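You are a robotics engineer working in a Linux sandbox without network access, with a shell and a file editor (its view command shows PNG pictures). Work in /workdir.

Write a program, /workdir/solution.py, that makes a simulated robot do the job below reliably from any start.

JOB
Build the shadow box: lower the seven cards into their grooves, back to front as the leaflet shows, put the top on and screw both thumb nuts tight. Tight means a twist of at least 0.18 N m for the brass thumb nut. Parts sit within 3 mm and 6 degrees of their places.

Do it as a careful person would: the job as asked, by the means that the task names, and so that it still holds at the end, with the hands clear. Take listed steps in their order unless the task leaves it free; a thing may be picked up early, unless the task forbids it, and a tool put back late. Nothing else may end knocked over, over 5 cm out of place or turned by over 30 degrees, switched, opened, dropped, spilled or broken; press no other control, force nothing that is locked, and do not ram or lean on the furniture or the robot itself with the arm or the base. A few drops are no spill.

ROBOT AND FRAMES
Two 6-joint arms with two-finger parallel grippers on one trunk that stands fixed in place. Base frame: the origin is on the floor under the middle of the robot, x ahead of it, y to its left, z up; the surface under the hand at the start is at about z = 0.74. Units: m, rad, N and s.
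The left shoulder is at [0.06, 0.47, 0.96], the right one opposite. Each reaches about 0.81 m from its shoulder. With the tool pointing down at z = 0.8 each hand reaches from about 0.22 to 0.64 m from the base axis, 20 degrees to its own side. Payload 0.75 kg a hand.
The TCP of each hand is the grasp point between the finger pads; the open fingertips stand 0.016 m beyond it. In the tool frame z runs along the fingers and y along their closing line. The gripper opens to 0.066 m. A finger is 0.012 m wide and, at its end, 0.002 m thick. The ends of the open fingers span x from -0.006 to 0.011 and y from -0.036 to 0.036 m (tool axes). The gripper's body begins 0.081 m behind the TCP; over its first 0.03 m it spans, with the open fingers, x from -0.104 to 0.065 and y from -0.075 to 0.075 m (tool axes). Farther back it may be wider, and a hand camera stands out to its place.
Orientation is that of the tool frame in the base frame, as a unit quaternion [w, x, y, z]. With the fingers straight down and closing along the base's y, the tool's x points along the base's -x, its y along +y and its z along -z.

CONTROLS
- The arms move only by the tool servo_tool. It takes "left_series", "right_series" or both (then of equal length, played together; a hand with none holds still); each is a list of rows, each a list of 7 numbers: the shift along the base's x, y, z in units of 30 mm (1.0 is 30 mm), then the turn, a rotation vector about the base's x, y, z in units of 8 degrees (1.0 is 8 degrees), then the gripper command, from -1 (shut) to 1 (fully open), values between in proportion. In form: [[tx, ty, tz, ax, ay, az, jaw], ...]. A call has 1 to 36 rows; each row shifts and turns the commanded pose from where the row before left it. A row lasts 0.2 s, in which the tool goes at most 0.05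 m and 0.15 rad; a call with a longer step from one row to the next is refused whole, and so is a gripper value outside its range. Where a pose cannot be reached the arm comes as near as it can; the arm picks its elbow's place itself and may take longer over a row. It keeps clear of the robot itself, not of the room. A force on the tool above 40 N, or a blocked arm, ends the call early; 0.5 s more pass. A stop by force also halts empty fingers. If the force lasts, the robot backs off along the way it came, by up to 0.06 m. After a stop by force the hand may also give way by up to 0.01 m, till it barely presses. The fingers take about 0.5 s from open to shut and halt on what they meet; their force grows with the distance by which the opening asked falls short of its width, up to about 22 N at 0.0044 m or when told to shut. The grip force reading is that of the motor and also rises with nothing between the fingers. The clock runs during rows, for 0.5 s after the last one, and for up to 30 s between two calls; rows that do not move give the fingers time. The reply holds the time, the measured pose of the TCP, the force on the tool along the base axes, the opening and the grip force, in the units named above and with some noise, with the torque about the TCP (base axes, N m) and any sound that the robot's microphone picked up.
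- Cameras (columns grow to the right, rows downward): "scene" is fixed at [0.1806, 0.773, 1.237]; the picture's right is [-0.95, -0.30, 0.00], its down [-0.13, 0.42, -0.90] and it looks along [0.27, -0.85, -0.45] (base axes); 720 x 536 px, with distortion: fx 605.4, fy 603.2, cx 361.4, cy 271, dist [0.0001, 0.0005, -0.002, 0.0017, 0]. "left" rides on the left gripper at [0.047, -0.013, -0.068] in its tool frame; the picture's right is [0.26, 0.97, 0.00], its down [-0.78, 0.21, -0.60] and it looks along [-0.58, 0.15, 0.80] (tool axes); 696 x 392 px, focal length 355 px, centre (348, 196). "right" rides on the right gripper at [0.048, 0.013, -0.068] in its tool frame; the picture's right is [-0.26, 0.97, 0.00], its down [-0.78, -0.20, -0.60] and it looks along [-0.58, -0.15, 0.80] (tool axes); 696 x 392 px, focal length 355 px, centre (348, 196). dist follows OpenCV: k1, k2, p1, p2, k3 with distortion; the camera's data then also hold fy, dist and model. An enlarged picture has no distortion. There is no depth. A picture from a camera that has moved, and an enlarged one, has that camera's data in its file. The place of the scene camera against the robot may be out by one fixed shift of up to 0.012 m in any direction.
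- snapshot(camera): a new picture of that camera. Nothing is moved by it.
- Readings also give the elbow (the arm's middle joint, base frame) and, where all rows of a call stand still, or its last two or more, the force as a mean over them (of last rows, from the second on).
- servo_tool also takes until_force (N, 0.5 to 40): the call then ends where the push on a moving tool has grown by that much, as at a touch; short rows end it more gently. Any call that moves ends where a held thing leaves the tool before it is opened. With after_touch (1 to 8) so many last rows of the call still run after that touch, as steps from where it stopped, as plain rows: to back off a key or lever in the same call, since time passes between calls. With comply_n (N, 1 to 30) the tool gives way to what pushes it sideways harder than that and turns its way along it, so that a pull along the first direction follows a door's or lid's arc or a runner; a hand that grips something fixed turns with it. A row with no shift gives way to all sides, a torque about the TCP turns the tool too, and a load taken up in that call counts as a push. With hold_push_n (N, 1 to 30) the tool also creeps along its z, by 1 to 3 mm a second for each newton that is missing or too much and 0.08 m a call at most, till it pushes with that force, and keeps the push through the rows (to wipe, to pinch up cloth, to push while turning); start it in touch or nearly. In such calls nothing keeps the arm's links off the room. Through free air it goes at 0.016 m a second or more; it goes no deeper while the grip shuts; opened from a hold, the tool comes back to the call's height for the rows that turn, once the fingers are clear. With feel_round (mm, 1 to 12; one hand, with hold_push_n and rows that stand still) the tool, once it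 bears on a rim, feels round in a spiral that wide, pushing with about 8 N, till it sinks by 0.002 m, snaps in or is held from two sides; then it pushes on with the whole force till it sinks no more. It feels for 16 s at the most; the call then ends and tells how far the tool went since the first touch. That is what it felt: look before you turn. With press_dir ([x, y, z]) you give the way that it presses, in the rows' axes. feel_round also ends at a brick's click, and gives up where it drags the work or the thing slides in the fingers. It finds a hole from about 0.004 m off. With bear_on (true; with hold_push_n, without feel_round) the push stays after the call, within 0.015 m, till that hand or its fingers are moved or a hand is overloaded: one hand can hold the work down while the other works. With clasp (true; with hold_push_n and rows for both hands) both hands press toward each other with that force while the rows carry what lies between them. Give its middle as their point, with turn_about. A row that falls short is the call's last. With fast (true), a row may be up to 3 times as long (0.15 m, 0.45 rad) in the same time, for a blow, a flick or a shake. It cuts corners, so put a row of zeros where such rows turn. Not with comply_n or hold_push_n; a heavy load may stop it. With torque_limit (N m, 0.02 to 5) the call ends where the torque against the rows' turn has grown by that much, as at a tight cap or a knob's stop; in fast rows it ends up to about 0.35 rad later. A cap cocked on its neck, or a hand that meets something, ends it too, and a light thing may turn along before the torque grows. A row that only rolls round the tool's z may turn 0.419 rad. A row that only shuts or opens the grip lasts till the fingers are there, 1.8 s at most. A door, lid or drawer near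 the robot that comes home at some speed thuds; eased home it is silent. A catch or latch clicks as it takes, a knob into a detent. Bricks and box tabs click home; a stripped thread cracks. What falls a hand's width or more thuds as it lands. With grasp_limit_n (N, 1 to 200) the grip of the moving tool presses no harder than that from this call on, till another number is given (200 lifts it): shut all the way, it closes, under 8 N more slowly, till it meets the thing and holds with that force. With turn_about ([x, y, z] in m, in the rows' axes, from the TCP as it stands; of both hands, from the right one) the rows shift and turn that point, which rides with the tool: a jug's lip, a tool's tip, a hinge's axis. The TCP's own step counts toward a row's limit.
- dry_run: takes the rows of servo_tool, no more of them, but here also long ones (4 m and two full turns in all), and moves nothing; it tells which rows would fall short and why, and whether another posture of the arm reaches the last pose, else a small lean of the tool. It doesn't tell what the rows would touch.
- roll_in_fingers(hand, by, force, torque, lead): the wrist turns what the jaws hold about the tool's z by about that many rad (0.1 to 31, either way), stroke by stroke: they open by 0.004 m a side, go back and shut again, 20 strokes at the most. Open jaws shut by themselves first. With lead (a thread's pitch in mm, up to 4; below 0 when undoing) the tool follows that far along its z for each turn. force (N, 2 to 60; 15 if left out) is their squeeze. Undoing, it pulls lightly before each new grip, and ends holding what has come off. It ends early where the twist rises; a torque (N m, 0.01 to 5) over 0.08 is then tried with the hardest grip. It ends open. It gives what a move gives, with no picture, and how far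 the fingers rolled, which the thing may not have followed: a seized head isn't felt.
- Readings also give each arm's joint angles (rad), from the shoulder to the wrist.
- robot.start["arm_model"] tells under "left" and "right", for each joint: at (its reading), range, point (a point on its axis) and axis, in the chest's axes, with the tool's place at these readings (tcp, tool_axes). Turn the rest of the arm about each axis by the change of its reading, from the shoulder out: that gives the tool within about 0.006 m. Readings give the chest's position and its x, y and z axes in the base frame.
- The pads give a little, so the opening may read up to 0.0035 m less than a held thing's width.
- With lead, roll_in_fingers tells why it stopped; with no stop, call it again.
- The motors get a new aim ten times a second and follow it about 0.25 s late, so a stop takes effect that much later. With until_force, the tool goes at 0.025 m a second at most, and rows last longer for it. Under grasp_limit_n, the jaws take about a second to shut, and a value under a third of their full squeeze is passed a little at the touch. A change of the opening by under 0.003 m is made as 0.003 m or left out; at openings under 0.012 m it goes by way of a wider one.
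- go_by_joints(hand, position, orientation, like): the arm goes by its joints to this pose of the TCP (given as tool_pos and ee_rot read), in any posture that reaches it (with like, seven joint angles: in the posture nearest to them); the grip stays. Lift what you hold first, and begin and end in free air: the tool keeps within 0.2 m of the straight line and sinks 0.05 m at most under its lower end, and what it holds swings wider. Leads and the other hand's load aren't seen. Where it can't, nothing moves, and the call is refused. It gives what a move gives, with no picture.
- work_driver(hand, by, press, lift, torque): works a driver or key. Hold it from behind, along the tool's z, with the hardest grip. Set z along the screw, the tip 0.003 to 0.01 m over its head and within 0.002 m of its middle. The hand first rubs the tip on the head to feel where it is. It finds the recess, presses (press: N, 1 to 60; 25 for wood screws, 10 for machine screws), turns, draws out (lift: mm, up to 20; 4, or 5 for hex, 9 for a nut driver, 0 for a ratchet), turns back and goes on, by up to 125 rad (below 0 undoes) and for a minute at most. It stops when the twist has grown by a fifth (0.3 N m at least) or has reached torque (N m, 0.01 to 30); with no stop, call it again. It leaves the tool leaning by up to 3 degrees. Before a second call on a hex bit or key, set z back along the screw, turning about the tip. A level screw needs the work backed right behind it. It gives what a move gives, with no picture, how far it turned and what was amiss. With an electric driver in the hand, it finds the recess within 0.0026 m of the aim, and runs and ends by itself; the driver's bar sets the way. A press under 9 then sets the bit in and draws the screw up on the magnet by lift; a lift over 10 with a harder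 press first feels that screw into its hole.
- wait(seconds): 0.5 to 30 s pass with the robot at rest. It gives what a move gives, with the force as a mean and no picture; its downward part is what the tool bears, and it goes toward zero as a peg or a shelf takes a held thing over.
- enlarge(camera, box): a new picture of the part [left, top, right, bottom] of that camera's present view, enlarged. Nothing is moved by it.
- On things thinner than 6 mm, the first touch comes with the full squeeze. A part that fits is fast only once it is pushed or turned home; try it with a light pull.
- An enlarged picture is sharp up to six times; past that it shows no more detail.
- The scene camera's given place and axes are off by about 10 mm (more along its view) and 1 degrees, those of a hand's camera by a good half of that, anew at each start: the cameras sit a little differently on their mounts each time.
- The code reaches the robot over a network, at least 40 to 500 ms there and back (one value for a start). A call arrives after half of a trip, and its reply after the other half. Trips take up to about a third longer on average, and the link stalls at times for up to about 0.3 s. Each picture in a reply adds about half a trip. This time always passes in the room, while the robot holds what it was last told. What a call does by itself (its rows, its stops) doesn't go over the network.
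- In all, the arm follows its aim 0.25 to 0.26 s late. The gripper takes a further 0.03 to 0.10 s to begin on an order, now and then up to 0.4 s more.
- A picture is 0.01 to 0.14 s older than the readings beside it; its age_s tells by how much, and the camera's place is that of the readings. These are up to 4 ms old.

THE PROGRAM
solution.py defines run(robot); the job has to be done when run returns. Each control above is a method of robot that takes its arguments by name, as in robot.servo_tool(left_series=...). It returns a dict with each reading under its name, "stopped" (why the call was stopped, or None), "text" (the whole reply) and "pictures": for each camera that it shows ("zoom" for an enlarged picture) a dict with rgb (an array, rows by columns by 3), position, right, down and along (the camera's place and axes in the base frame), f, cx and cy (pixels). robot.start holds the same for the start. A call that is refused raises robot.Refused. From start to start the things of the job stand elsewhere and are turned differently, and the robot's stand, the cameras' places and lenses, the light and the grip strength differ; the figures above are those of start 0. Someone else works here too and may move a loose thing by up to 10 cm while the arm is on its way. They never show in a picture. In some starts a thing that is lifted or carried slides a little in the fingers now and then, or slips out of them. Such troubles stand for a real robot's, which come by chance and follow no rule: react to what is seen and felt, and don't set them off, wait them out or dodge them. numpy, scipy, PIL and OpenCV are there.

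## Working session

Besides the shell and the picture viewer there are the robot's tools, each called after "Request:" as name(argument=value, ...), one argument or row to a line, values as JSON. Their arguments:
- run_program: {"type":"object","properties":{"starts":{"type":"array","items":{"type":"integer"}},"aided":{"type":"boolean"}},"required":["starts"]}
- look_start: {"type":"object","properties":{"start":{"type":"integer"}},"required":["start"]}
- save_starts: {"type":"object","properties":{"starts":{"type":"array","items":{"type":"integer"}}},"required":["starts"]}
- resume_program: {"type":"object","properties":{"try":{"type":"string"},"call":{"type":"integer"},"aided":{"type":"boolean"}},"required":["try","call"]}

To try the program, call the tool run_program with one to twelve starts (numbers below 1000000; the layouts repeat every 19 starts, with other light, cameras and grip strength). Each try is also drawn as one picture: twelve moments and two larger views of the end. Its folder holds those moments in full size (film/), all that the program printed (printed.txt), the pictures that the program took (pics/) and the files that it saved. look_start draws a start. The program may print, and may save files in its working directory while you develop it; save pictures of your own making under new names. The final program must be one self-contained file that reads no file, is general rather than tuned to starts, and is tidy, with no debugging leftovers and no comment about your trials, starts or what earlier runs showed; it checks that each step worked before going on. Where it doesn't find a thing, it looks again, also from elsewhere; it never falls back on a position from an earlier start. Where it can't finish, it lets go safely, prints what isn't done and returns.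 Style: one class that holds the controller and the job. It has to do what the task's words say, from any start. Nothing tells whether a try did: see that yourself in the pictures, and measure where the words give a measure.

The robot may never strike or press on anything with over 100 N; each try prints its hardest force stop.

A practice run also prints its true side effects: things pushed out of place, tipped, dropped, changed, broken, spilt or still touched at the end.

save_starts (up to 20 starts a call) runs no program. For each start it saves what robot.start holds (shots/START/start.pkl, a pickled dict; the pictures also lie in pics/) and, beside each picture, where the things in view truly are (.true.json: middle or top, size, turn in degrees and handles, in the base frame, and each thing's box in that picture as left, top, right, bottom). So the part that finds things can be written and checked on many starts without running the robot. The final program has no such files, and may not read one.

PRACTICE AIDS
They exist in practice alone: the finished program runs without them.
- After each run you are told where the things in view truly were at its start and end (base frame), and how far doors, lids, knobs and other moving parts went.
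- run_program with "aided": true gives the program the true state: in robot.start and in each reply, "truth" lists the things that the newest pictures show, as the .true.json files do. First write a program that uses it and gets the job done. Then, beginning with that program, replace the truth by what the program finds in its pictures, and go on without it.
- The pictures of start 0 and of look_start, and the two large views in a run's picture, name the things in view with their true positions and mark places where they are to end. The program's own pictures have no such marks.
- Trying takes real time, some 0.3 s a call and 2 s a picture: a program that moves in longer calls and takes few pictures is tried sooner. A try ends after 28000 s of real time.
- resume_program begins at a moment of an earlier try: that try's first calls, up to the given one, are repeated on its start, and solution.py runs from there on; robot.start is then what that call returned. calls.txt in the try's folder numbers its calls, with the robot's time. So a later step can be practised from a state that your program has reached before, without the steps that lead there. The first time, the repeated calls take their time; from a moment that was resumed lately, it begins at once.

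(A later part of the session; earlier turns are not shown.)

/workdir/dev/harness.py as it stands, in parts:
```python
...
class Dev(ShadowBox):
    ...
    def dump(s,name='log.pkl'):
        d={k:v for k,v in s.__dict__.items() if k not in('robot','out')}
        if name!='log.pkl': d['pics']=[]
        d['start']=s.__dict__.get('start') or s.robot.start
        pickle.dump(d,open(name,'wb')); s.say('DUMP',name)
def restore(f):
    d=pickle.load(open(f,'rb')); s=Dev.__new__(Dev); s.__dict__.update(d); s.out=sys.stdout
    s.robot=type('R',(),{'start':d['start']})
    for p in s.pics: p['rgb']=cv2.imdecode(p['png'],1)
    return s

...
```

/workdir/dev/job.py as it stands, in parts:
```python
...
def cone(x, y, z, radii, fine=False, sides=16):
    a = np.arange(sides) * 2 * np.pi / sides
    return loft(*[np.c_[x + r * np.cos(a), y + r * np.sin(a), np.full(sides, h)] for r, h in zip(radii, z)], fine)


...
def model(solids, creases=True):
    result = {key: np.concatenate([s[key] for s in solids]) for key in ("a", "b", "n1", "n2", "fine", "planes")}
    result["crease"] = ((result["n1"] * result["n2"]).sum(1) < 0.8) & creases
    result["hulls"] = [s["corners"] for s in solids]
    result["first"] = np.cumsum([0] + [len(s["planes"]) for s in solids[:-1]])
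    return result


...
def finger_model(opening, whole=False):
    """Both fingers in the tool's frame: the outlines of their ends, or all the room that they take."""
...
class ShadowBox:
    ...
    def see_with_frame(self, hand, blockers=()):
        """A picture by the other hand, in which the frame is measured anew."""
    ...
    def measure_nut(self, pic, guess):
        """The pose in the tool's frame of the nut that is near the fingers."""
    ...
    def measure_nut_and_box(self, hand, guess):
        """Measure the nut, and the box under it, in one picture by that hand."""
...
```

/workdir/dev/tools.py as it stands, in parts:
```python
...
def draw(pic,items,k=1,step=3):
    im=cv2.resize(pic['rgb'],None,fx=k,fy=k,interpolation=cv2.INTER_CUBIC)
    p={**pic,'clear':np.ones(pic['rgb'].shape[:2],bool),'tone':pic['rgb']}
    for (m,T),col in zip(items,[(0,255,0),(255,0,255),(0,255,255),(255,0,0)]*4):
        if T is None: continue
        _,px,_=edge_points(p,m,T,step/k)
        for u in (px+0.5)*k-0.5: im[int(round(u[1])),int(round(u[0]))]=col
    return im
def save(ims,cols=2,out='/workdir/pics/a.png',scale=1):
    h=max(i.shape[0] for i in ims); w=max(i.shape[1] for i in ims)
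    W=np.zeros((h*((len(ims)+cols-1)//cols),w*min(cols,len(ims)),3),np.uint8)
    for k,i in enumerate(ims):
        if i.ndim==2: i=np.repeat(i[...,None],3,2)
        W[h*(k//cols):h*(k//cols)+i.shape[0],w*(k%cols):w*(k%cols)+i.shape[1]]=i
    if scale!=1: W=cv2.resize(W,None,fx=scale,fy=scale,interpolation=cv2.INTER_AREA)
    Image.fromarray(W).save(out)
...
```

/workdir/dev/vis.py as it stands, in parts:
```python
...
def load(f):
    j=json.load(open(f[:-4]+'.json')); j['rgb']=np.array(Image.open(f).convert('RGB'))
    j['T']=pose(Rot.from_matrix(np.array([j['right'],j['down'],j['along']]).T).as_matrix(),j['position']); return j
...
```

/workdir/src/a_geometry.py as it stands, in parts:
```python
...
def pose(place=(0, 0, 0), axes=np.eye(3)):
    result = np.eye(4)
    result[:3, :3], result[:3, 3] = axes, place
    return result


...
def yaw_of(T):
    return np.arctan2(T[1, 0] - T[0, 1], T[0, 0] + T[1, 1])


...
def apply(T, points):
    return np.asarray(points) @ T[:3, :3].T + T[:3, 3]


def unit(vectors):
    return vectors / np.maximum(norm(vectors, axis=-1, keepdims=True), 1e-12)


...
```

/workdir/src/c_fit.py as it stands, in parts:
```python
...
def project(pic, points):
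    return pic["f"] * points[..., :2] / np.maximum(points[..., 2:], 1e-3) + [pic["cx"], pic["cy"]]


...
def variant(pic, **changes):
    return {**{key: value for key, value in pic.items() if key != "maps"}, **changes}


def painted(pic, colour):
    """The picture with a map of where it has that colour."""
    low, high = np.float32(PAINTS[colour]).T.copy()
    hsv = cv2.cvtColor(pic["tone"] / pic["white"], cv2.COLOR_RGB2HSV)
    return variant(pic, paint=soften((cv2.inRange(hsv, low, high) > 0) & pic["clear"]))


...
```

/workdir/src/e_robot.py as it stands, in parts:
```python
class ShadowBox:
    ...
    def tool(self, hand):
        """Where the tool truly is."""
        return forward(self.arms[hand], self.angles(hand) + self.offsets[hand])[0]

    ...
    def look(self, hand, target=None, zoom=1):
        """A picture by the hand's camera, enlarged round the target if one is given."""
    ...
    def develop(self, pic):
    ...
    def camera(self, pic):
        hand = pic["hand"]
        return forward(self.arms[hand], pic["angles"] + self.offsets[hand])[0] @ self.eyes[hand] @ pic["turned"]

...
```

```bash
cd /workdir && awk '$1>=191 && $1<=275' runs/038_start116/log.txt | grep -v "mv " | cut -c1-200; for s in 114 125 131; do grep -B8 -A12 "not at the fingers" runs/038_start$s/log.txt | cut -c1-170| head -30; done
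```

```text
191 310.9 frame 0.707 [-0.49  1.19 -0.22  0.01  0.03 -0.09]
191 310.9 top on 0.831 [-1.01  0.17  1.16 -1.17  0.17  1.01]
191 310.9 STEP putting the left nut on
193 314.6 find nut 0.774 [ 551.21 -302.16  743.76   -0.      0.01    0.  ]
195 316.4 find nut 0.838 [ 551.3  -302.84  743.68   -0.      0.     -0.  ]
198 323.4 nut 0.776 [ 0.65 -0.08 -0.84 -0.09 -0.21 -0.  ] [ 5.47  0.64 66.46] in frame [ 122.04 -318.32   -1.17]
202 328.6 grip 0.024 33.5
206 336.0 frame 0.621 [-0.71 -1.65  0.39 -0.16  0.29  0.02]
208 337.5 nut 0.839 [-0.2  -0.33  0.55 -0.49 -0.1   0.  ] [ 7.72 -0.47 21.14] in frame [  0.25  66.18 128.83]
208 337.5 box 0.524 [ 1.53  2.03 -1.46  0.17  0.34 -0.02]
209 339.0 off [0.4  0.82]
210 340.2 off [0.17 1.5 ]
211 341.4 off [0.84 0.78]
212 342.6 off [0.51 0.26]
214 344.1 nut 0.88 [-0.64  0.02  0.07  0.54  4.53  0.09] [ 8.22 -0.61 20.77] in frame [ -0.22  69.24 116.02]
214 344.1 box 0.522 [ 0.91 -0.   -0.08  0.   -0.13 -0.15]
214 344.1 hole [ -1.04   2.24 116.11] 3.392
217 347.0 nut 0.849 [ 0.19 -0.09 -0.09 -0.09 -0.01  0.  ] [ 8.1  -0.65 20.97] in frame [ -1.22  67.79 130.65]
217 347.0 box 0.535 [-0.38 -0.19  0.32  0.02  0.09  0.14]
218 348.5 off [0.84 1.42]
219 349.7 off [0.39 0.01]
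221 351.2 nut 0.861 [-0.18  0.07  0.08  0.1   0.08 -0.  ] [ 8.21 -0.63 20.79] in frame [  2.07  69.47 115.89]
221 351.2 box 0.573 [-0.5   0.67 -0.05  0.09  0.16 -0.31]
221 351.2 hole [  1.87   1.98 115.84] 1.565
224 354.1 nut 0.824 [ 0.14 -0.05 -0.06 -0.03  0.   -0.  ] [ 8.12 -0.64 20.92] in frame [ -0.49  66.1  130.07]
224 354.1 box 0.529 [-0.71 -0.08 -0.14 -0.05  0.03 -0.27]
225 355.5 off [0.7  0.98]
226 356.7 off [1.69 1.4 ]
227 357.9 off [1.12 0.84]
228 359.1 off [0.65 0.1 ]
230 360.9 nut 0.872 [-0.26  0.08  0.11  0.01  0.03 -0.  ] [ 8.29 -0.63 20.68] in frame [ -0.33  67.77 116.15]
230 360.9 box 0.518 [ 0.36  0.19  0.13 -0.   -0.05 -0.04]
230 360.9 hole [ -0.64   0.57 116.02] 0.893
233 363.7 nut 0.871 [ 0.08 -0.   -0.03 -0.04  0.08 -0.  ] [ 8.24 -0.61 20.75] in frame [ -0.6   67.02 132.33]
233 363.7 box 0.52 [ 0.21 -0.1  -0.82  0.08  0.08 -0.1 ]
234 365.3 off [0.61 0.5 ]
236 366.9 nut 0.878 [-0.09  0.01  0.03  0.07 -0.02  0.  ] [ 8.3  -0.62 20.67] in frame [  1.04  71.24 116.87]
236 366.9 box 0.565 [ 0.34  0.77  2.25 -1.12  0.32  0.25]
236 366.9 hole [  0.35   1.2  115.98] 2.507
239 369.7 nut 0.872 [ 0.06 -0.02 -0.02 -0.07  0.06 -0.  ] [ 8.26 -0.62 20.72] in frame [  0.38  65.74 134.62]
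239 369.7 box 0.603 [-0.71 -1.04 -2.06  0.9  -0.39 -0.77]
240 371.3 off [0.08 0.6 ]
242 372.9 nut 0.875 [-0.08 -0.02  0.03  0.05  0.26 -0.  ] [ 8.3  -0.65 20.66] in frame [  0.77  68.65 116.82]
242 372.9 box 0.544 [-0.71  0.23  0.97  0.02 -0.52 -0.3 ]
242 372.9 hole [  2.17   1.47 115.82] 1.019
245 375.7 nut 0.816 [ 0.01  0.02 -0.01  0.07  0.05 -0.  ] [ 8.3  -0.63 20.67] in frame [ -1.06  64.26 126.73]
245 375.7 box 0.522 [-1.32 -1.02  1.08 -0.1  -0.37 -0.17]
246 377.1 off [0.47 0.92]
247 378.5 off [0.21 0.87]
248 379.6 off [0.13 0.95]
249 380.8 off [0.96 1.04]
250 382.0 off [0.02 1.09]
251 383.2 off [0.62 0.35]
253 384.9 nut 0.874 [-0.1   0.06  0.04  0.07  0.   -0.  ] [ 8.36 -0.6  20.58] in frame [ -1.12  68.64 114.97]
253 384.9 box 0.421 [ 0.    3.9  -1.48  0.7   0.32 -0.56]
253 384.9 hole [ -2.41  -0.85 115.64] 0.827
256 387.8 nut 0.868 [ 0.03 -0.03 -0.01 -0.13 -0.   -0.  ] [ 8.34 -0.62 20.61] in frame [ -1.7   65.87 128.9 ]
256 387.8 box 0.579 [-2.48 -1.48  1.07  0.07  0.02 -0.43]
257 389.2 off [1.24 0.22]
258 390.4 off [0.18 0.53]
260 392.0 nut 0.878 [-0.07  0.03  0.03  0.09 -0.01 -0.  ] [ 8.38 -0.61 20.55] in frame [  1.33  67.86 114.37]
260 392.0 box 0.508 [-0.41  1.43  0.44 -0.2   0.59 -0.09]
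260 392.0 hole [  0.47  -0.97 114.18] 1.51
263 394.8 nut 0.867 [ 0.11 -0.04 -0.04 -0.08 -0.01  0.  ] [ 8.32 -0.62 20.65] in frame [ -1.53  66.16 132.46]
263 394.8 box 0.581 [-1.02 -0.81 -0.28  0.2  -0.54 -0.89]
264 396.4 off [0.18 0.07]
266 398.0 nut 0.841 [-0.   -0.01 -0.    0.04 -0.02 -0.  ] [ 8.32 -0.63 20.65] in frame [ -0.21  70.86 114.34]
266 398.0 box 0.523 [-0.4   2.01 -0.26  0.28  0.42 -0.18]
266 398.0 hole [ -0.87   2.41 114.25] 1.17
269 400.9 nut 0.87 [-0.02  0.01  0.02 -0.06  0.02 -0.  ] [ 8.32 -0.62 20.63] in frame [  0.76  65.46 130.75]
269 400.9 box 0.545 [ 0.57 -0.27 -0.75  0.21 -0.36 -0.28]
270 402.2 off [0.33 0.52]
272 403.8 nut 0.867 [-0.23 -0.04 -0.01 -0.36  0.82  0.  ] [ 8.5  -0.72 20.51] in frame [  0.07  67.87 105.8 ]
272 403.8 box 0.388 [ 0.32  0.85  0.21 -0.24  0.16 -0.23]
272 403.8 hole [  0.07   0.87 105.8 ] 0.783
275 406.7 frame 0.681 [-2.53 -1.47  1.66 -1.09 -0.06 -1.16]
275 406.7 nut on 0.854 [ 0.45  0.04 -0.25  0.22 -0.01  0.  ]
275 406.7 STEP putting the right nut on
199 323.2 frame 0.703 [-0.05  0.27 -0.08  0.23  0.12  0.05]
199 323.2 top on 0.835 [-1.01  0.38  0.45 -0.87  0.38  0.86]
199 323.2 STEP putting the left nut on
200 326.9   mv right [ 375. -332.  971.] [5. 7. 6.] err [-1.   0.5 -2.1] 0.9deg st 0.411 F [-2.4, -1.0, -3.0] op 0.0658
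201 326.9 find nut 0.83 [ 487.84 -331.86  744.19    0.      0.      0.  ]
202 329.9   mv left [320. 128. 954.] [-65. -26.  -7.] err [-0.5 -1.7  8.6] 1.3deg st 0.388 F [0.2, -2.1, -2.1] op 0.0656
203 333.4   mv right [ 471. -327.  808.] [-15.  -5. -19.] err [-2.2 -2.5 -1.1] 1.0deg st 0.382 F [-0.4, -0.4, -1.3] op 0.0658
204 333.4 nut 0.136
204 333.4 TROUBLE putting the left nut on the nut is not at the fingers
204 333.4 STEP putting the left nut on
207 336.7   mv left [ 319.  127. 1013.] [-64. -27.  -6.] err [0.5 0.6 0.8] 0.2deg st 0.418 F [-2.2, 1.6, -0.9] op 0.0656
210 339.8   mv right [ 469. -330.  857.] [-15.  -6. -20.] err [ 0.4 -0.2 -1. ] 0.3deg st 0.386 F [2.8, 0.4, -0.9] op 0.0658
211 341.2   mv left [320. 128. 954.] [-65. -26.  -7.] err [-0.   0.6 -0.6] 0.4deg st 0.388 F [-0.4, -0.5, 0.8] op 0.0656
212 341.2 frame 0.692 [-0.42 -0.27  0.76 -0.22  0.43  0.23]
213 341.2 frame 0.71 [-0.02  0.01  0.   -0.    0.01  0.05]
213 341.2 nut on 0.081 [-5.48 -2.37 -1.63  0.06 -0.05 -0.  ]
214 344.9   mv right [ 374. -332.  971.] [5. 7. 6.] err [2.4 0.5 3.4] 0.6deg st 0.410 F [0.7, -0.3, -0.6] op 0.0658
215 344.9 find nut 0.746 [ 548.71 -350.91  744.2    -0.      0.01    0.  ]
216 346.7   mv right [ 435. -351.  971.] [5. 7. 6.] err [-0.2  0.9 -3. ] 0.8deg st 0.457 F [-3.6, 0.6, -3.3] op 0.0658
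217 346.7 find nut 0.768 [ 547.46 -351.15  744.17   -0.      0.     -0.  ]
218 350.6   mv right [ 531. -347.  808.] [-15.  -5. -19.] err [-4.9 -0.9 -0.7] 1.3deg st 0.430 F [-0.9, 0.4, -1.1] op 0.0658
253 413.4 grip 0.023 27.6
254 415.3    servo_tool STOP stopped in row 5 (right hand): the held thing left the tool; the commanded pose is now the measured one ['stopped in row 5 (right hand): the 
254 415.3   mv right [ 509. -401.  791.] [-15.   0.   0.] err [ 1.6 -0.5  0.4] 0.6deg st 0.455 F [2.5, 0.7, 0.6] op 0.0
255 417.4   mv right [ 510. -401.  912.] [-15.  -0.  -0.] err [ 0.7  1.  -3.1] 0.4deg st 0.479 F [-0.5, -1.2, -1.5] op 0.0
256 420.6   mv right [ 350. -119.  912.] [-16.   0.   0.] err [ 3.  -6.  -0.9] 1.4deg st 0.479 F [-1.1, -1.9, -2.2] op 0.0
257 420.6 frame 0.701 [ 0.05 -0.13  0.09 -0.08  0.03  0.01]
258 422.4   mv right [ 351. -119.  896.] [-16.   0.   0.] err [-0.2  1.8  0.4] 0.4deg st 0.475 F [4.9, 5.6, 0.5] op 0.0
259 422.4 nut 0.138
259 422.4 TROUBLE putting the right nut on the nut is not at the fingers
259 422.4 STEP putting the right nut on
262 426.1   mv left [ 255.   94. 1015.] [-65. -26.  -6.] err [ 0.9  0.2 -1.1] 0.3deg st 0.409 F [2.7, -1.5, -0.2] op 0.0654
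265 430.1   mv right [ 350. -118.  947.] [-16.   1.  -0.] err [0.9 0.8 1.8] 0.3deg st 0.491 F [-1.4, -3.8, -1.6] op 0.0201
266 431.6   mv left [255.  94. 955.] [-65. -26.  -7.] err [-0.2  1.5 -0.3] 0.1deg st 0.377 F [-0.7, 0.9, -2.5] op 0.0654
267 431.6 frame 0.703 [-0.23  0.29 -0.23 -0.01  0.01 -0.03]
268 431.6 frame 0.688 [-0.    0.04 -0.03  0.02 -0.01  0.05]
268 431.6 nut on 0.223 [-0.19  2.61 -4.46  0.07  0.16  0.  ]
269 435.4   mv right [ 391. -400.  970.] [5. 7. 6.] err [-3.5  2.4  3.7] 1.7deg st 0.410 F [-4.8, -0.5, -2.5] op 0.066
270 435.4 find nut 0.927 [ 505.99 -402.98  743.65   -0.      0.     -0.  ]
271 438.9   mv right [ 510. -404.  810.] [-15.   0.   0.] err [-1.8 -0.8 -4.1] 0.9deg st 0.457 F [-5.5, -1.0, -1.0] op 0.066
272 438.9 nut 0.894 [ 0.17 -0.44  1.1   0.13  0.08  0.  ] [ 1.57  1.37 61.28] in frame [ 163.26 -349.8    -0.31]
273 440.4   mv right [ 510. -404.  786.] [-15.   0.   0.] err [ 0.2 -0.7 -0.3] 0.2deg st 0.455 F [-0.6, -0.4, -1.2] op 0.042
255 456.8   mv right [ 356. -124.  883.] [-14.   0.  -6.] err [-1.6 -0.9 -0.8] 0.3deg st 0.460 F [0.6, 0.7, -1.8] op 0.0235
255 456.8 off [1.64 0.96]
256 458.2   mv right [ 356. -124.  883.] [-14.   0.  -6.] err [-1.  -0.6 -0.8] 0.2deg st 0.460 F [-2.2, -2.0, -3.1] op 0.0235
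256 458.2 off [1.03 0.6 ]
257 459.5   mv right [ 356. -124.  883.] [-14.   0.  -6.] err [ 0.5 -0.5 -0.1] 0.4deg st 0.460 F [1.0, 2.0, -1.4] op 0.0235
257 459.5 off [0.59 0.56]
258 461.3   mv right [ 357. -124.  867.] [-14.   0.  -6.] err [ 2.2  0.9 10. ] 0.9deg st 0.456 F [-0.2, -0.3, 9.2] op 0.0235
259 461.3 nut 0.421
259 461.3 TROUBLE putting the right nut on the nut is not at the fingers
259 461.3 STEP putting the right nut on
262 465.6   mv left [ 260.   91. 1015.] [-65. -26.  -6.] err [ 0.7  0.2 -2.4] 0.3deg st 0.413 F [-0.1, 2.9, -2.9] op 0.0656
263 467.2   mv right [ 359. -122.  907.] [-14.   1.  -6.] err [0.3 1.3 0.7] 0.4deg st 0.465 F [1.6, 3.0, -1.1] op 0.0235
264 472.4   mv right [ 497. -411.  797.] [-15.  -0.   0.] err [-2.3  0.5  0.8] 1.2deg st 0.443 F [2.7, 0.7, -1.1] op 0.0235
265 473.8   mv right [ 497. -411.  787.] [-15.  -0.   0.] err [-2.  -0.4 -0. ] 0.1deg st 0.442 F [-6.4, -0.6, -1.9] op 0.0235
266 475.2   mv right [ 497. -411.  787.] [-15.  -0.   0.] err [-0.5 -0.6 -0.5] 0.1deg st 0.442 F [-8.0, -1.7, -1.3] op 0.0235
267 477.0   mv right [ 497. -411.  767.] [-15.  -0.   0.] err [ 0.9  0.4 -0.1] 0.3deg st 0.441 F [5.3, 0.3, -2.3] op 0.0235
270 481.1   mv right [ 498. -409.  817.] [-15.   0.   0.] err [2.5 0.4 0.7] 0.2deg st 0.446 F [1.8, 0.2, -1.2] op 0.0432
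271 482.8   mv left [260.  93. 954.] [-65. -26.  -7.] err [-0.1  1.1  0.4] 0.1deg st 0.380 F [3.0, -3.0, 1.7] op 0.0656
272 482.8 frame 0.723 [-0.99 -0.79  0.13 -0.05  0.43  0.19]
273 482.8 frame 0.721 [ 0.05 -0.11  0.03 -0.02  0.02  0.02]
273 482.8 nut on 0.229 [ 6.93  0.73  5.47 -0.02 -0.16  0.  ]
```

```bash
cd /workdir && cat > /tmp/v1.py <<'E'
import sys; sys.path.insert(0,'/workdir/dev')
from tools import *
ims=[]
for st,calls in ((116,(206,208,214)),(118,(225,227,231))):
    s=restore(f'runs/038_start{st}/log.pkl')
    for p in s.pics:
        if p['call'] in calls: ims.append(p['rgb']); print(p['call'],p['hand'],p['rgb'].shape,p['f'])
save(ims,3,scale=0.9)
E
python3 /tmp/v1.py; cat /tmp/t4.py | head -30
```

```text
206 left (392, 696, 3) 425.8
208 right (392, 696, 3) 354.8
214 right (392, 696, 3) 354.8
225 left (392, 696, 3) 425.8
227 right (392, 696, 3) 354.8
231 right (392, 696, 3) 354.8
import sys; sys.path.insert(0,'/workdir/dev')
from tools import *
def prep(s,p,n):
    s.frame=p['frame']; s.solids=frame_solids(); s.join([with_edges(card_solid(GROOVES[c]/MM,10),0) for c in CARDS[:n]])
    s.angles=lambda h:p['both'][h][0]
    for h in SIDE: s.state[h+'_opening']=p['both'][h][1]
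    s.look=lambda *a,**k:s.develop(dict(p)); s.watch=lambda h:None
    return OTHER[p['hand']]
if __name__=='__main__':
  ims=[]
  for d,c in (('037_start112',326),('037_start115',281),('037_start106',271),('033_start7',181)):
    s=restore('/workdir/runs/%s/log.pkl'%d); s.note=lambda *a:None
    p=[p for p in s.pics if p['call']==c][0]; hand=prep(s,p,6)
    seat=shift(GROOVES['black'],0,GROOVE_FOOT)
    pic=painted(s.see_with_frame(hand,[(CARD,s.frame@seat)]),'black')
    hs=np.array([-5,-3,3,5,7,9,11,13,15])
    pts=np.stack(np.broadcast_arrays(0,np.linspace(-.04,.04,17),CARD_HEIGHT+hs[:,None]*MM),2)
    px=project(pic,apply(inv(s.camera(pic))@s.frame@seat,pts))
    print(d,sample(pic['paint'],px).mean(1),(sample(pic['tone'],px)/pic['white']).max(2).mean(1))
    c0=np.int32(px.mean((0,1)))-[80,60]; k=4
    for src in (np.uint8(255*(pic['rgb']/255.)**.6),np.repeat(np.uint8(pic['paint']*255)[...,None],3,2)):
        im=cv2.resize(src[c0[1]:c0[1]+120,c0[0]:c0[0]+160],None,fx=k,fy=k,interpolation=cv2.INTER_CUBIC)
        for u in ((px[[0,1,3,4]].reshape(-1,2)-c0+.5)*k): cv2.circle(im,tuple(np.int32(u).tolist()),1,(255,0,0),-1)
        ims.append(im)
  save(ims,4,scale=.6)
```

View /workdir/pics/a.png

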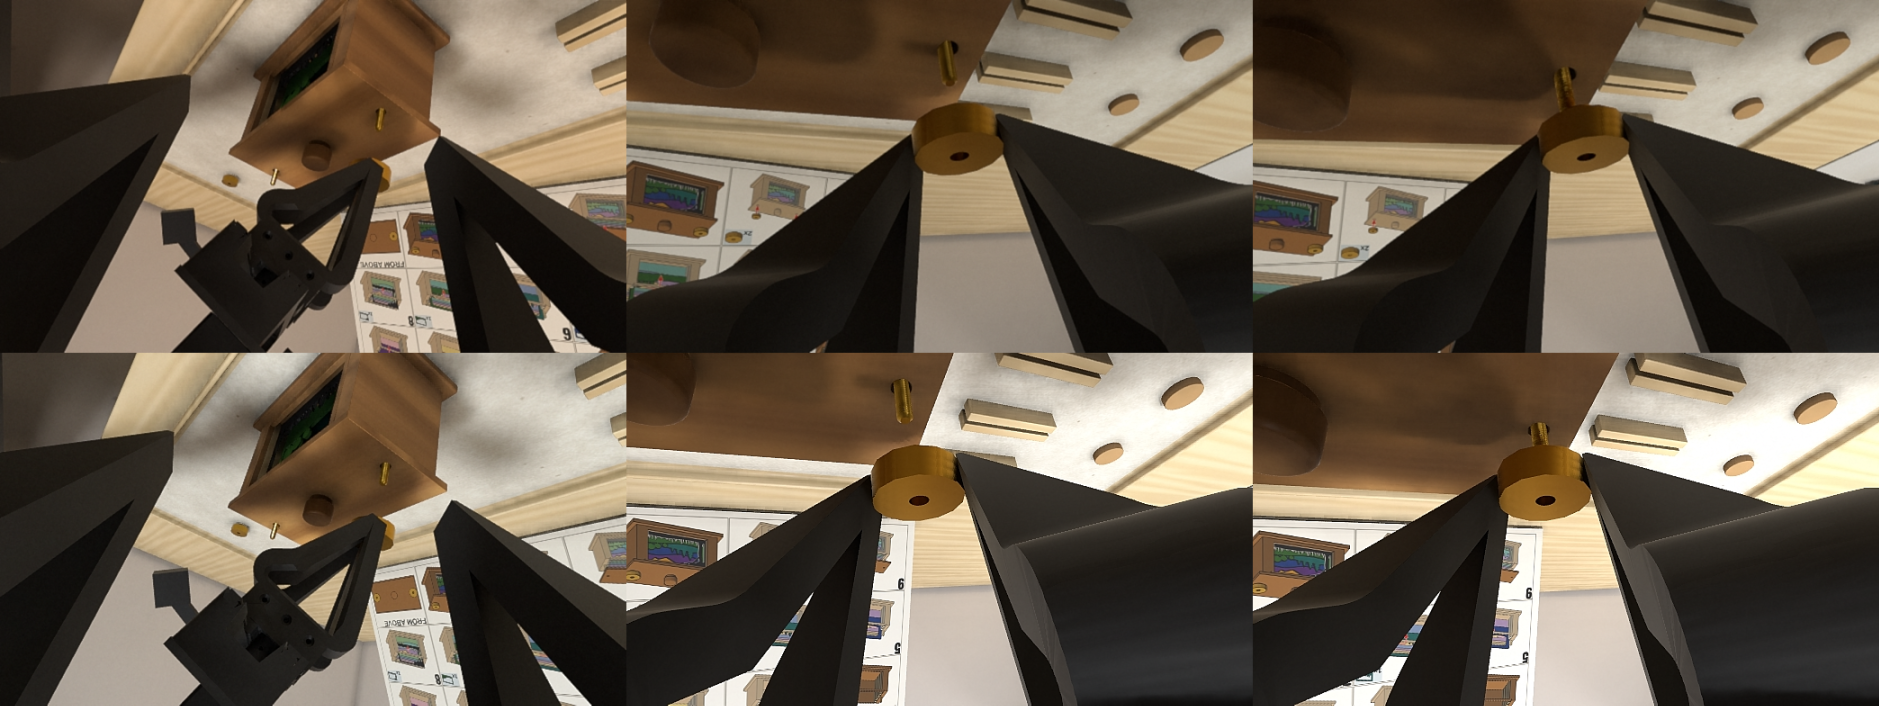

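```bash
cd /workdir && ls runs | awk -F_ '{print $1}' | uniq -c | tail -8 && cat > /tmp/n1.py <<'E'
import sys,re,glob; sys.path.insert(0,'/workdir/dev')
from tools import *
from multiprocessing import Pool
STUD=model([cone(0,0,(100.7,114.9),(2.3,2.3),sides=12),cone(0,0,(114.9,116.6),(2.3,1),False,12)])
def setp(s,p):
    s.angles=lambda h:p['both'][h][0]
    for h in SIDE: s.state[h+'_opening']=p['both'][h][1]
    s.look=lambda *a,**k:s.develop(dict(p)); s.watch=lambda h:None
def cases(d):
    L=open(d+'/log.txt').read().split('\n'); out=[]; cur=None
    for l in L:
        w=l.split()
        if len(w)<3: continue
        if w[2]=='STEP':
            cur=dict(side=w[5],calls=[]) if 'nut on' in l else None
        elif cur is not None:
            if w[2]=='grip': cur['grip']=int(w[0])
            if w[2]=='hole': cur['last']=int(w[0])
            if w[2:4]==['nut','on'] and 'last' in cur and float(w[4])>.5: out.append(cur)
    return out
def work(d):
    try: s=restore(d+'/log.pkl')
    except Exception as e: return []
    s.note=lambda *a:None; res=[]
    for c in cases(d):
        ps=[p for p in s.pics if c['grip']<p['call']<=c['last']]
        if 'both' not in ps[0]: continue
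        w,h0,hl=ps[0],ps[1],ps[-1]; hand=h0['hand']; stud=np.array([0,SIDE[c['side']]*STUD_Y,0])
        def heldin(p,z):
            setp(s,p); s.frame=p['frame']; pic=s.look(hand)
            return pic,s.measure_nut(pic,inv(s.tool(hand))@s.frame@pose(stud+[0,0,z]))
        try:
            pic,held_l=heldin(hl,.106); true_stud=apply(s.tool(hand)@held_l,[0,0,STUD_TOP-THREAD_TOP])
            pic,held=heldin(h0,.130)
        except Trouble: continue
        F0=h0['frame']; tip=stud+[0,0,STUD_TOP]; R=F0[:3,:3]
        cam=s.camera(pic); d1=unit(apply(F0,tip)-cam[:3,3])
        kin=apply(F0,tip)
        s.measure_nut_and_box(hand,held); A=apply(s.frame,tip)
        T,qs,_=fit(pic,STUD,[inv(cam)@F0@pose(stud)],0.08*pic['f'],[0.002]*3+[0.001]*3,[(NUT,inv(cam)@s.tool(hand)@held)],slide=True)
        S=apply(cam@T,[0,0,STUD_TOP]) if T is not None else kin
        setp(s,w); s.frame=w['frame']; pw=s.see_with_frame(hand,[(NUT,s.tool(hand)@held)]); cw=s.camera(pw)
        exp=inv(cw)@s.tool(hand)@held
        T,qw,_=fit(pw,NUT,[exp],0.015*pw['f'],[0.003]*3+[0.005,0.005,0.001],slide=True,reaches=(5,3,2))
        full=s.develop(dict(w))
        fing=(finger_model(s.state[hand+'_opening']),inv(cw)@s.tool(hand))
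        T2,qw2,_=fit(variant(painted(full,'brass')),NUT,[exp],0.015*pw['f'],[0.003]*3+[0.005,0.005,0.001],[fing],slide=True,reaches=(5,3,2))
        d2=unit(apply(s.frame,tip)-cw[:3,3])
        W=[apply(s.frame,tip)-((cw@t)[:3,3]-(cw@exp)[:3,3]) if t is not None else kin for t in (T,T2)]
        res.append(dict(d=d,side=c['side'],true=true_stud,kin=kin,A=A,S=S,W=W[0],W2=W[1],d1=d1,d2=d2,q=(qs,qw,qw2),im=draw(full,[(NUT,T),(NUT,T2)],3)[max(0,int(project(pw,exp[:3,3])[1]*3)-100):,max(0,int(project(pw,exp[:3,3])[0]*3)-120):][:220,:240]))
    return res
if __name__=='__main__':
    ds=sorted(glob.glob('runs/03[5678]_start*'))
    R=sum(Pool(8).map(work,ds),[]); pickle.dump(R,open('/tmp/n1.pkl','wb'))
    def tri(a,b,r):
        Ws=[np.eye(3)-0.98*np.outer(d,d) for d in (r['d1'],r['d2'])]
        return np.linalg.solve(Ws[0]+Ws[1],Ws[0]@a+Ws[1]@b)
    E={}
    for r in R:
        e=dict(kin=r['kin'],A=r['A'],S=r['S'],W=r['W'],Skin=tri(r['S'],r['kin'],r),AW=tri(r['A'],r['W'],r),SW=tri(r['S'],r['W'],r),SW2=tri(r['S'],r['W2'],r))
        print(r['d'][5:],r['side'][0],np.round(r['q'],2),*['%s %s'%(k,np.round((v-r['true'])*1e3,1)) for k,v in e.items() if k in('kin','A','SW','SW2')])
        for k,v in e.items(): E.setdefault((r['side'],k),[]).append((v-r['true'])*1e3)
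    for k,v in E.items(): print(k,len(v),np.mean(v,0),np.std(v,0),np.abs(v).max(0))
    save([r['im'] for r in R[:32]],8)
E
nproc; time python3 /tmp/n1.py
```

```text
     10 031
      3 032
      4 033
      2 034
     12 035
      1 036
      3 037
     12 038
2
038_start114 l [0.49 0.95 0.82] kin [1.6 1.1 0.2] A [ 0.7  1.2 -1.1] SW [ 0.6  0.5 -2. ] SW2 [ 0.5  0.5 -1.9]
038_start114 r [0.   0.   0.45] kin [0.4 0.3 0.9] A [-0.6 -0.4  0.3] SW [0.4 0.3 0.9] SW2 [-0.2  0.   0.3]
038_start116 l [0.46 0.96 0.88] kin [-0.2 -4.7 -0.5] A [ 2.  -3.  -1.8] SW [-0.2 -4.4 -1.4] SW2 [-0.2 -4.4 -1.5]
038_start116 r [0.   0.81 0.35] kin [0.8 0.7 0.2] A [-0.1  0.9 -0.2] SW [ 0.3  0.4 -0.3] SW2 [ 0.7  0.4 -0.4]
038_start117 l [0.59 0.98 0.81] kin [1.1 1.1 0.6] A [ 0.8  0.9 -0. ] SW [ 1.9  0.4 -1. ] SW2 [ 1.9  0.4 -1. ]
038_start117 r [0.   0.   0.48] kin [-0.5  0.5 -0.4] A [-0.1  0.7 -0. ] SW [-0.5  0.5 -0.4] SW2 [-0.6  0.6 -0.2]
038_start118 l [0.47 0.98 0.86] kin [ 0.3 -0.2  0.6] A [-0.5  0.4 -0.1] SW [ 0.   0.4 -0.7] SW2 [ 0.   0.4 -0.7]
038_start119 l [0.53 0.97 0.72] kin [ 1.5 -0.3 -0.1] A [ 0.1 -0.1  0.2] SW [ 1.2 -0.2 -0.8] SW2 [ 1.2 -0.2 -0.9]
038_start119 r [0.   0.   0.34] kin [ 0.9  0.5 -0.2] A [-0.6  0.6 -0.4] SW [ 0.9  0.5 -0.2] SW2 [ 0.2  0.3 -0.3]
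038_start120 l [0.57 0.93 0.79] kin [ 0.8 -1.1 -0.2] A [-0.4 -0.1  0. ] SW [-0.6 -0.3 -0.5] SW2 [-0.6 -0.3 -0.6]
038_start120 r [0.   0.   0.56] kin [-0.5 -0.5 -0.8] A [-0.1  0.8 -0.7] SW [-0.5 -0.5 -0.8] SW2 [-0.6 -0.5 -0.8]
038_start121 l [0.62 0.91 0.74] kin [1.5 1.  0. ] A [-1.  -0.6  2.2] SW [ 2.   0.5 -0.7] SW2 [ 2.   0.5 -0.7]
038_start121 r [0.   0.83 0.46] kin [ 0.3  0.9 -0.1] A [ 0.5  1.  -0.1] SW [-0.5  0.9  0.6] SW2 [-0.3  0.9  0.5]
038_start125 l [0.   0.93 0.51] kin [-1.  -1.4 -0.4] A [-0.5  0.1 -0.9] SW [-0.  -1.3 -1. ] SW2 [-0.  -1.3 -0.9]
038_start125 r [0.59 0.   0.36] kin [ 0.6 -0.2  0. ] A [ 0.1  0.8 -0.2] SW [-0.1  2.4  1.3] SW2 [-0.   2.3  1. ]
038_start131 l [0.53 0.   0.6 ] kin [ 0.5 -0.9  0.2] A [ 0.3  0.6 -0.7] SW [-1.1  0.6  1.3] SW2 [-0.6  0.5 -0.5]
038_start131 r [0.   0.   0.36] kin [ 0.6 -0.3 -0.7] A [ 0.6  0.3 -0.7] SW [ 0.6 -0.3 -0.7] SW2 [ 0.4 -0.4 -0.8]
038_start132 l [0.53 0.91 0.61] kin [ 1.4 -1.  -0.1] A [ 0.4 -0.6 -0.1] SW [ 1.6 -0.8 -1.3] SW2 [ 1.6 -0.8 -1.3]
038_start132 r [0.   0.   0.62] kin [0.9 1.6 0.5] A [0.2 1.  0.1] SW [0.9 1.6 0.5] SW2 [ 0.8  1.3 -0.4]
('left', 'kin') 10 [ 0.75 -0.63  0.03] [0.82 1.63 0.34] [1.63 4.68 0.6 ]
('left', 'A') 10 [ 0.19 -0.11 -0.23] [0.82 1.11 1.02] [1.97 2.96 2.25]
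('left', 'S') 10 [ 0.26 -0.54 -0.99] [0.93 1.47 0.49] [1.86 4.52 2.14]
('left', 'W') 10 [ 0.62 -0.28 -0.46] [0.64 1.59 0.48] [1.75 4.34 1.14]
('left', 'Skin') 10 [ 0.37 -0.6  -0.31] [1.08 1.5  0.68] [1.83 4.67 1.33]
('left', 'AW') 10 [ 0.32  0.02 -0.2 ] [0.94 1.36 0.66] [1.83 3.85 1.41]
('left', 'SW') 10 [ 0.54 -0.47 -0.81] [1.03 1.45 0.82] [1.99 4.42 1.96]
('left', 'SW2') 10 [ 0.58 -0.47 -1.  ] [0.97 1.44 0.43] [1.98 4.39 1.95]
('right', 'kin') 9 [ 0.38  0.39 -0.05] [0.49 0.62 0.52] [0.9  1.56 0.94]
('right', 'A') 9 [-0.02  0.64 -0.22] [0.37 0.43 0.3 ] [0.57 1.03 0.7 ]
('right', 'S') 9 [ 0.44  0.65 -0.11] [0.54 0.78 0.54] [1.09 2.13 0.94]
('right', 'W') 9 [ 0.14  0.24 -0.07] [0.6  0.6  0.53] [0.9  1.56 0.94]
('right', 'Skin') 9 [0.31 0.68 0.09] [0.51 0.84 0.66] [0.9  2.41 1.25]
('right', 'AW') 9 [-0.08  0.69  0.1 ] [0.36 0.4  0.38] [0.65 1.17 0.61]
('right', 'SW') 9 [0.17 0.64 0.11] [0.53 0.84 0.69] [0.9  2.41 1.25]
('right', 'SW2') 9 [ 0.06  0.56 -0.14] [0.48 0.83 0.56] [0.81 2.33 0.96]
real	0m14.391s
user	0m24.506s
sys	0m2.811s
```

```bash
cd /workdir && cat > /tmp/n2.py <<'E'
import sys; sys.path.insert(0,'/tmp')
from n1 import *
s=restore('runs/038_start116/log.pkl'); s.note=lambda *a:None
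stud=np.array([0,STUD_Y,0]); tip=stud+[0,0,STUD_TOP]
ims=[]
for p in s.pics:
    if 205<p['call']<=276:
        setp(s,p); s.frame=p['frame']
        if p['hand']=='left':
            s.see_with_frame('right'); print(p['call'],'watch',apply(s.frame,tip)*1e3,yaw_of(s.frame)/DEG); F0=s.frame
        else:
            pic=s.look('right'); held=s.measure_nut(pic,inv(s.tool('right'))@s.frame@pose(stud+[0,0,.122])); cam=s.camera(pic)
            T,qs,_=fit(pic,STUD,[inv(cam)@F0@pose(stud)],0.08*pic['f'],[0.002]*3+[0.001]*3,[(NUT,inv(cam)@s.tool('right')@held)],slide=True)
            s.measure_nut_and_box('right',held)
            print(p['call'],'nut',(s.tool('right')@held)[:3,3]*1e3,'A',apply(s.frame,tip)*1e3,'S',apply(cam@T,[0,0,STUD_TOP])*1e3 if T is not None else 0,round(qs,2))
            ims.append(draw(pic,[(s.shape,inv(cam)@s.frame)],2)[:420,450:1000])
save(ims[:12],4,scale=.8)
E
python3 /tmp/n2.py
```

```text
206 watch [420.36  78.11 859.75] 1.3674197369398369
208 nut [420.7   77.36 872.56] A [422.56  79.83 858.48] S [419.92  78.26 858.81] 0.46
214 nut [422.62  82.21 858.36] A [423.59  79.94 858.26] S [420.1   78.4  858.67] 0.64
217 nut [422.24  80.62 873.05] A [423.02  79.61 858.74] S [419.59  77.87 860.4 ] 0.38
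221 nut [424.82  82.   858.71] A [423.19  80.11 858.79] S [420.12  78.63 858.7 ] 0.57
224 nut [422.89  79.2  872.85] A [422.84  80.12 858.59] S [420.38  78.21 859.21] 0.54
230 nut [422.39  80.81 858.8 ] A [423.15  80.32 858.72] S [420.11  79.19 858.91] 0.63
233 nut [422.7   80.32 875.06] A [423.64  80.06 857.99] S [420.07  78.8  858.54] 0.49
236 nut [424.5   84.21 858.92] A [424.32  83.11 858.91] S [420.07  81.83 860.38] 0.61
239 nut [425.01  82.19 877.54] A [423.72  80.21 857.95] S [419.56  78.11 860.  ] 0.51
242 nut [424.41  81.79 858.81] A [422.32  80.41 858.95] S [419.63  79.24 859.47] 0.51
245 nut [421.41  77.75 869.62] A [420.44  79.61 859.9 ] S [420.36  79.55 858.7 ] 0.54
253 nut [419.25  81.18 858.9 ] A [421.78  82.06 859.23] S [419.76  81.23 859.61] 0.61
256 nut [420.12  80.88 872.1 ] A [419.82  80.46 860.37] S [419.83  80.68 859.21] 0.56
260 nut [421.04  81.22 858.81] A [420.75  82.28 860.58] S [418.99  81.47 860.53] 0.61
263 nut [419.47  81.4  877.01] A [419.64  81.08 860.55] S [419.59  81.42 859.07] 0.58
266 nut [419.48  84.9  858.97] A [420.36  82.5  860.63] S [419.37  82.29 860.03] 0.52
269 nut [421.17  80.71 875.35] A [420.49  81.8  860.11] S [419.32  81.53 860.47] 0.47
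272 nut [411.23  81.66 868.23] A [420.5   81.8  860.12] S [418.94  83.81 859.73] 0.34
275 watch [419.29  82.58 860.45] -4.00832284953223
```

View /workdir/pics/a.png

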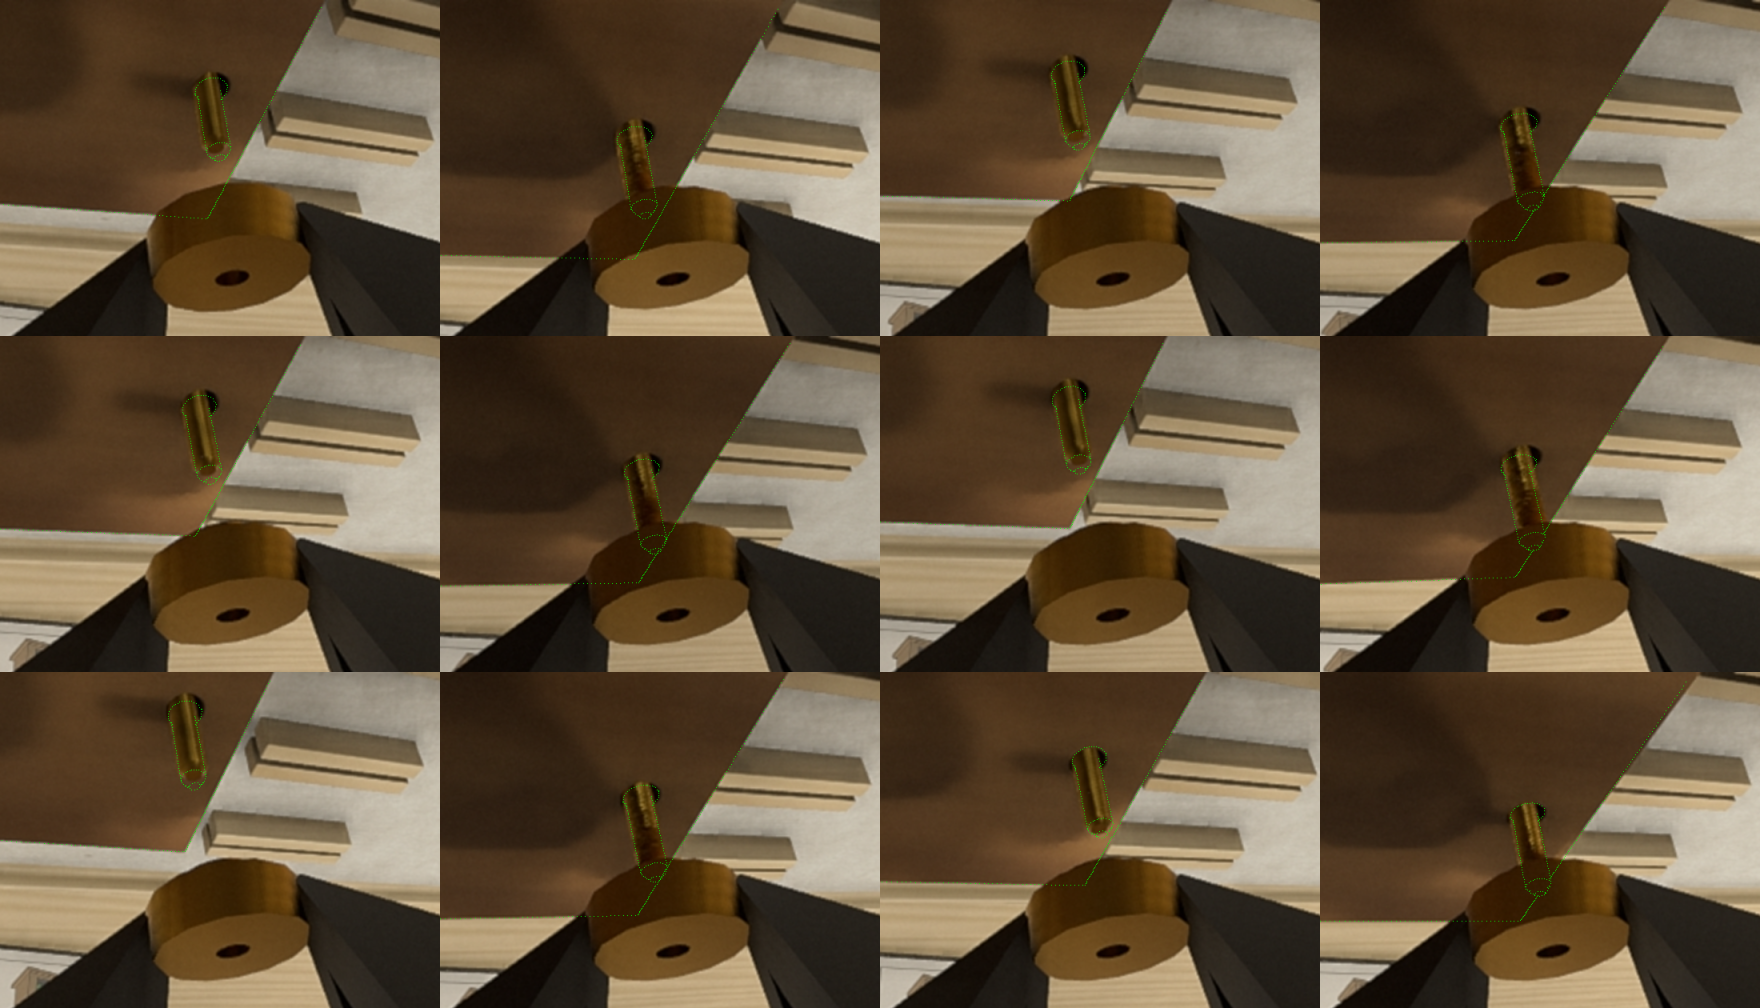

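```bash
cd /workdir && awk '$1>=318 && $1<=437' runs/038_start117/log.txt | grep -E " (box|height|nut) " | cut -c1-170 | sed 's/ nut \([0-9.]*\) .*in frame/ nut \1/' | paste -s -d'  \n' | head -60
```

```text
321 606.5 nut 0.91 [  1.52 -66.56 101.3 ] 327 622.4 nut 0.876 [  0.79  68.33 106.26] 327 622.4 box 0.987 [ 1.21  2.25  0.39  0.07 -0.08  0.08]
332 629.2 nut 0.837 [ -0.47  66.45 105.86] 332 629.2 box 0.599 [-0.12 -0.03  0.34 -0.04 -0.17  0.03] 332 629.2 height 4.969
335 635.9 nut 0.83 [  0.46  66.58 105.11] 335 635.9 box 0.887 [ 0.37  0.88 -0.87  0.21  0.05 -0.27] 340 642.3 nut 0.835 [ -0.31  65.8  106.02]
340 642.3 box 0.84 [ 0.43 -0.23  0.   -0.04 -0.12  0.12] 343 646.0 nut 0.831 [ -0.48  66.05 105.89] 343 646.0 box 0.829 [-0.04  0.48 -0.33  0.28  0.03  0.2 ]
343 646.0 height 5.302 346 653.6 nut 0.863 [  0.12  66.14 105.45] 346 653.6 box 0.916 [-0.12 -0.02  0.19 -0.01  0.03 -0.37]
351 660.2 nut 0.822 [ -0.04  66.03 105.54] 351 660.2 box 0.855 [ 0.52  0.65 -0.36  0.47  0.08  0.43] 354 663.8 nut 0.833 [ -0.86  66.72 105.08]
354 663.8 box 0.718 [-0.79  0.29  0.48  0.4   0.07  0.27] 354 663.8 height 3.52 357 671.1 nut 0.85 [  2.44  67.74 103.59]
357 671.1 box 0.525 [2.42 0.51 0.2  0.45 0.   0.34] 362 677.5 nut 0.815 [ -0.16  67.51 102.91] 362 677.5 box 0.783 [-0.67 -0.25  0.22  0.5   0.1   0.31]
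362 677.5 height 1.486 365 684.4 nut 0.807 [  0.55  68.89 101.65] 365 684.4 box 0.602 [-0.45  0.95 -1.03  0.02 -0.01 -0.66]
370 690.8 nut 0.796 [  0.12  67.95 102.47] 370 690.8 box 0.624 [-0.63  0.39  0.87  0.61  0.3   0.43] 370 690.8 height 0.268
373 700.6 nut 0.85 [  0.25  68.83 100.57] 373 700.6 box 0.634 [-0.45  0.92 -1.51  0.16 -0.01 -0.4 ] 378 706.9 nut 0.83 [  0.54  67.78 102.4 ]
378 706.9 box 0.803 [-0.46  0.08  0.79  0.33  0.35  0.03] 378 706.9 height 0.626 381 715.8 nut 0.864 [  0.54  68.55 100.12]
381 715.8 box 0.599 [ 0.16  0.77 -0.3   0.19 -0.25 -0.15] 385 720.7 nut 0.791 [  0.57  67.88 100.4 ] 385 720.7 box 0.703 [-0.23 -0.09  0.39  0.22  0.16  0.16]
385 720.7 height -0.852 388 731.1 nut 0.878 [ 1.18 68.7  98.96] 388 731.1 box 0.667 [ 0.22  0.47 -0.08  0.02 -0.02 -0.13]
392 736.1 nut 0.858 [ 1.17 67.75 99.32] 392 736.1 box 0.703 [ 0.23 -0.52  0.22  0.18  0.03 -0.  ] 392 736.1 height -1.709
395 747.6 nut 0.878 [ 0.95 68.97 98.2 ] 395 747.6 box 0.635 [-0.29  0.51  0.31  0.26 -0.13 -0.22] 400 753.9 nut 0.879 [ 1.13 68.94 97.33]
400 753.9 box 0.645 [ 0.03 -0.23 -0.62  0.2  -0.03  0.04] 400 753.9 height -2.893 403 763.8 nut 0.846 [ 2.04 69.37 97.59]
403 763.8 box 0.661 [ 0.34  0.63  0.85  0.28  0.17 -0.11] 407 769.0 nut 0.86 [ 1.28 68.86 96.52] 407 769.0 box 0.68 [-0.67 -0.52 -0.2   0.22  0.26 -0.15]
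407 769.0 height -4.136 410 779.4 nut 0.88 [ 1.04 69.83 96.14] 410 779.4 box 0.685 [-0.34  0.56  0.5  -0.12 -0.09 -0.08]
414 784.2 nut 0.862 [ 1.34 68.77 96.17] 414 784.2 box 0.678 [ 0.45 -0.49 -0.29 -0.07 -0.08  0.21] 414 784.2 height -4.056
417 793.8 nut 0.867 [ 1.25 69.3  95.96] 417 793.8 box 0.654 [-0.25  0.37  0.63  0.09 -0.12 -0.18] 422 800.1 nut 0.826 [ 1.73 69.58 94.83]
422 800.1 box 0.703 [-0.32 -0.81  0.31  0.13  0.23  0.02] 426 805.1 nut 0.82 [ 1.84 69.99 94.52] 426 805.1 box 0.685 [-0.09 -0.07 -0.28  0.07  0.17  0.03]
426 805.1 height -5.877 437 822.4 STEP putting the box back
```

```bash
cd /workdir && cat > /tmp/n3.py <<'E'
import pickle,numpy as np
np.set_printoptions(precision=2,suppress=True,linewidth=200)
R=pickle.load(open('/tmp/n1.pkl','rb'))
for r in R:
    if '116' in r['d'] and r['side']=='left': r['true']=np.array([.4202,.0783,.859])
for side in ('left','right'):
  for k in (0,.25,.5,.75,1):
    E=[]
    for r in R:
        if r['side']!=side: continue
        d=r['A']-r['kin']; a=r['d1']*(r['d1']@d)
        E.append((r['A']-(1-k)*a-r['true'])*1e3)
    E=np.array(E); print(side,k,E.mean(0),E.std(0),np.sqrt((E[:,:2]**2).sum(1)).round(1))
print([np.round(r['d1'],2) for r in R[:4]])
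E
python3 /tmp/n3.py
```

```text
left 0 [ 0.34  0.39 -0.2 ] [0.63 0.39 0.56] [1.1 0.6 1.2 0.7 0.9 0.1 1.5 0.8 0.6 0.9]
left 0.25 [ 0.31  0.38 -0.17] [0.55 0.44 0.47] [1.2 1.2 1.2 0.7 0.7 0.1 0.8 0.7 0.6 0.9]
left 0.5 [ 0.28  0.37 -0.15] [0.58 0.52 0.52] [1.3 1.7 1.2 0.6 0.5 0.2 0.2 0.6 0.6 0.8]
left 0.75 [ 0.26  0.35 -0.13] [0.71 0.6  0.68] [1.4 2.3 1.2 0.6 0.3 0.3 0.5 0.6 0.7 0.8]
left 1 [ 0.23  0.34 -0.11] [0.9  0.7  0.89] [1.4 2.8 1.3 0.6 0.1 0.4 1.2 0.5 0.7 0.7]
right 0 [-0.    0.63 -0.26] [0.37 0.42 0.47] [0.8 1.  0.6 0.7 0.7 1.1 0.8 0.7 1.1]
right 0.25 [-0.01  0.63 -0.25] [0.37 0.42 0.42] [0.8 0.9 0.6 0.7 0.7 1.1 0.8 0.7 1.1]
right 0.5 [-0.01  0.63 -0.24] [0.37 0.42 0.38] [0.7 0.9 0.7 0.8 0.7 1.1 0.8 0.6 1.1]
right 0.75 [-0.01  0.64 -0.23] [0.37 0.42 0.34] [0.7 0.9 0.7 0.8 0.8 1.1 0.8 0.6 1.1]
right 1 [-0.02  0.64 -0.22] [0.37 0.43 0.3 ] [0.7 0.9 0.7 0.8 0.8 1.1 0.8 0.6 1. ]
[array([ 0.54,  0.41, -0.74]), array([ 0.4 , -0.21, -0.89]), array([ 0.69,  0.34, -0.64]), array([ 0.29, -0.3 , -0.91])]
```

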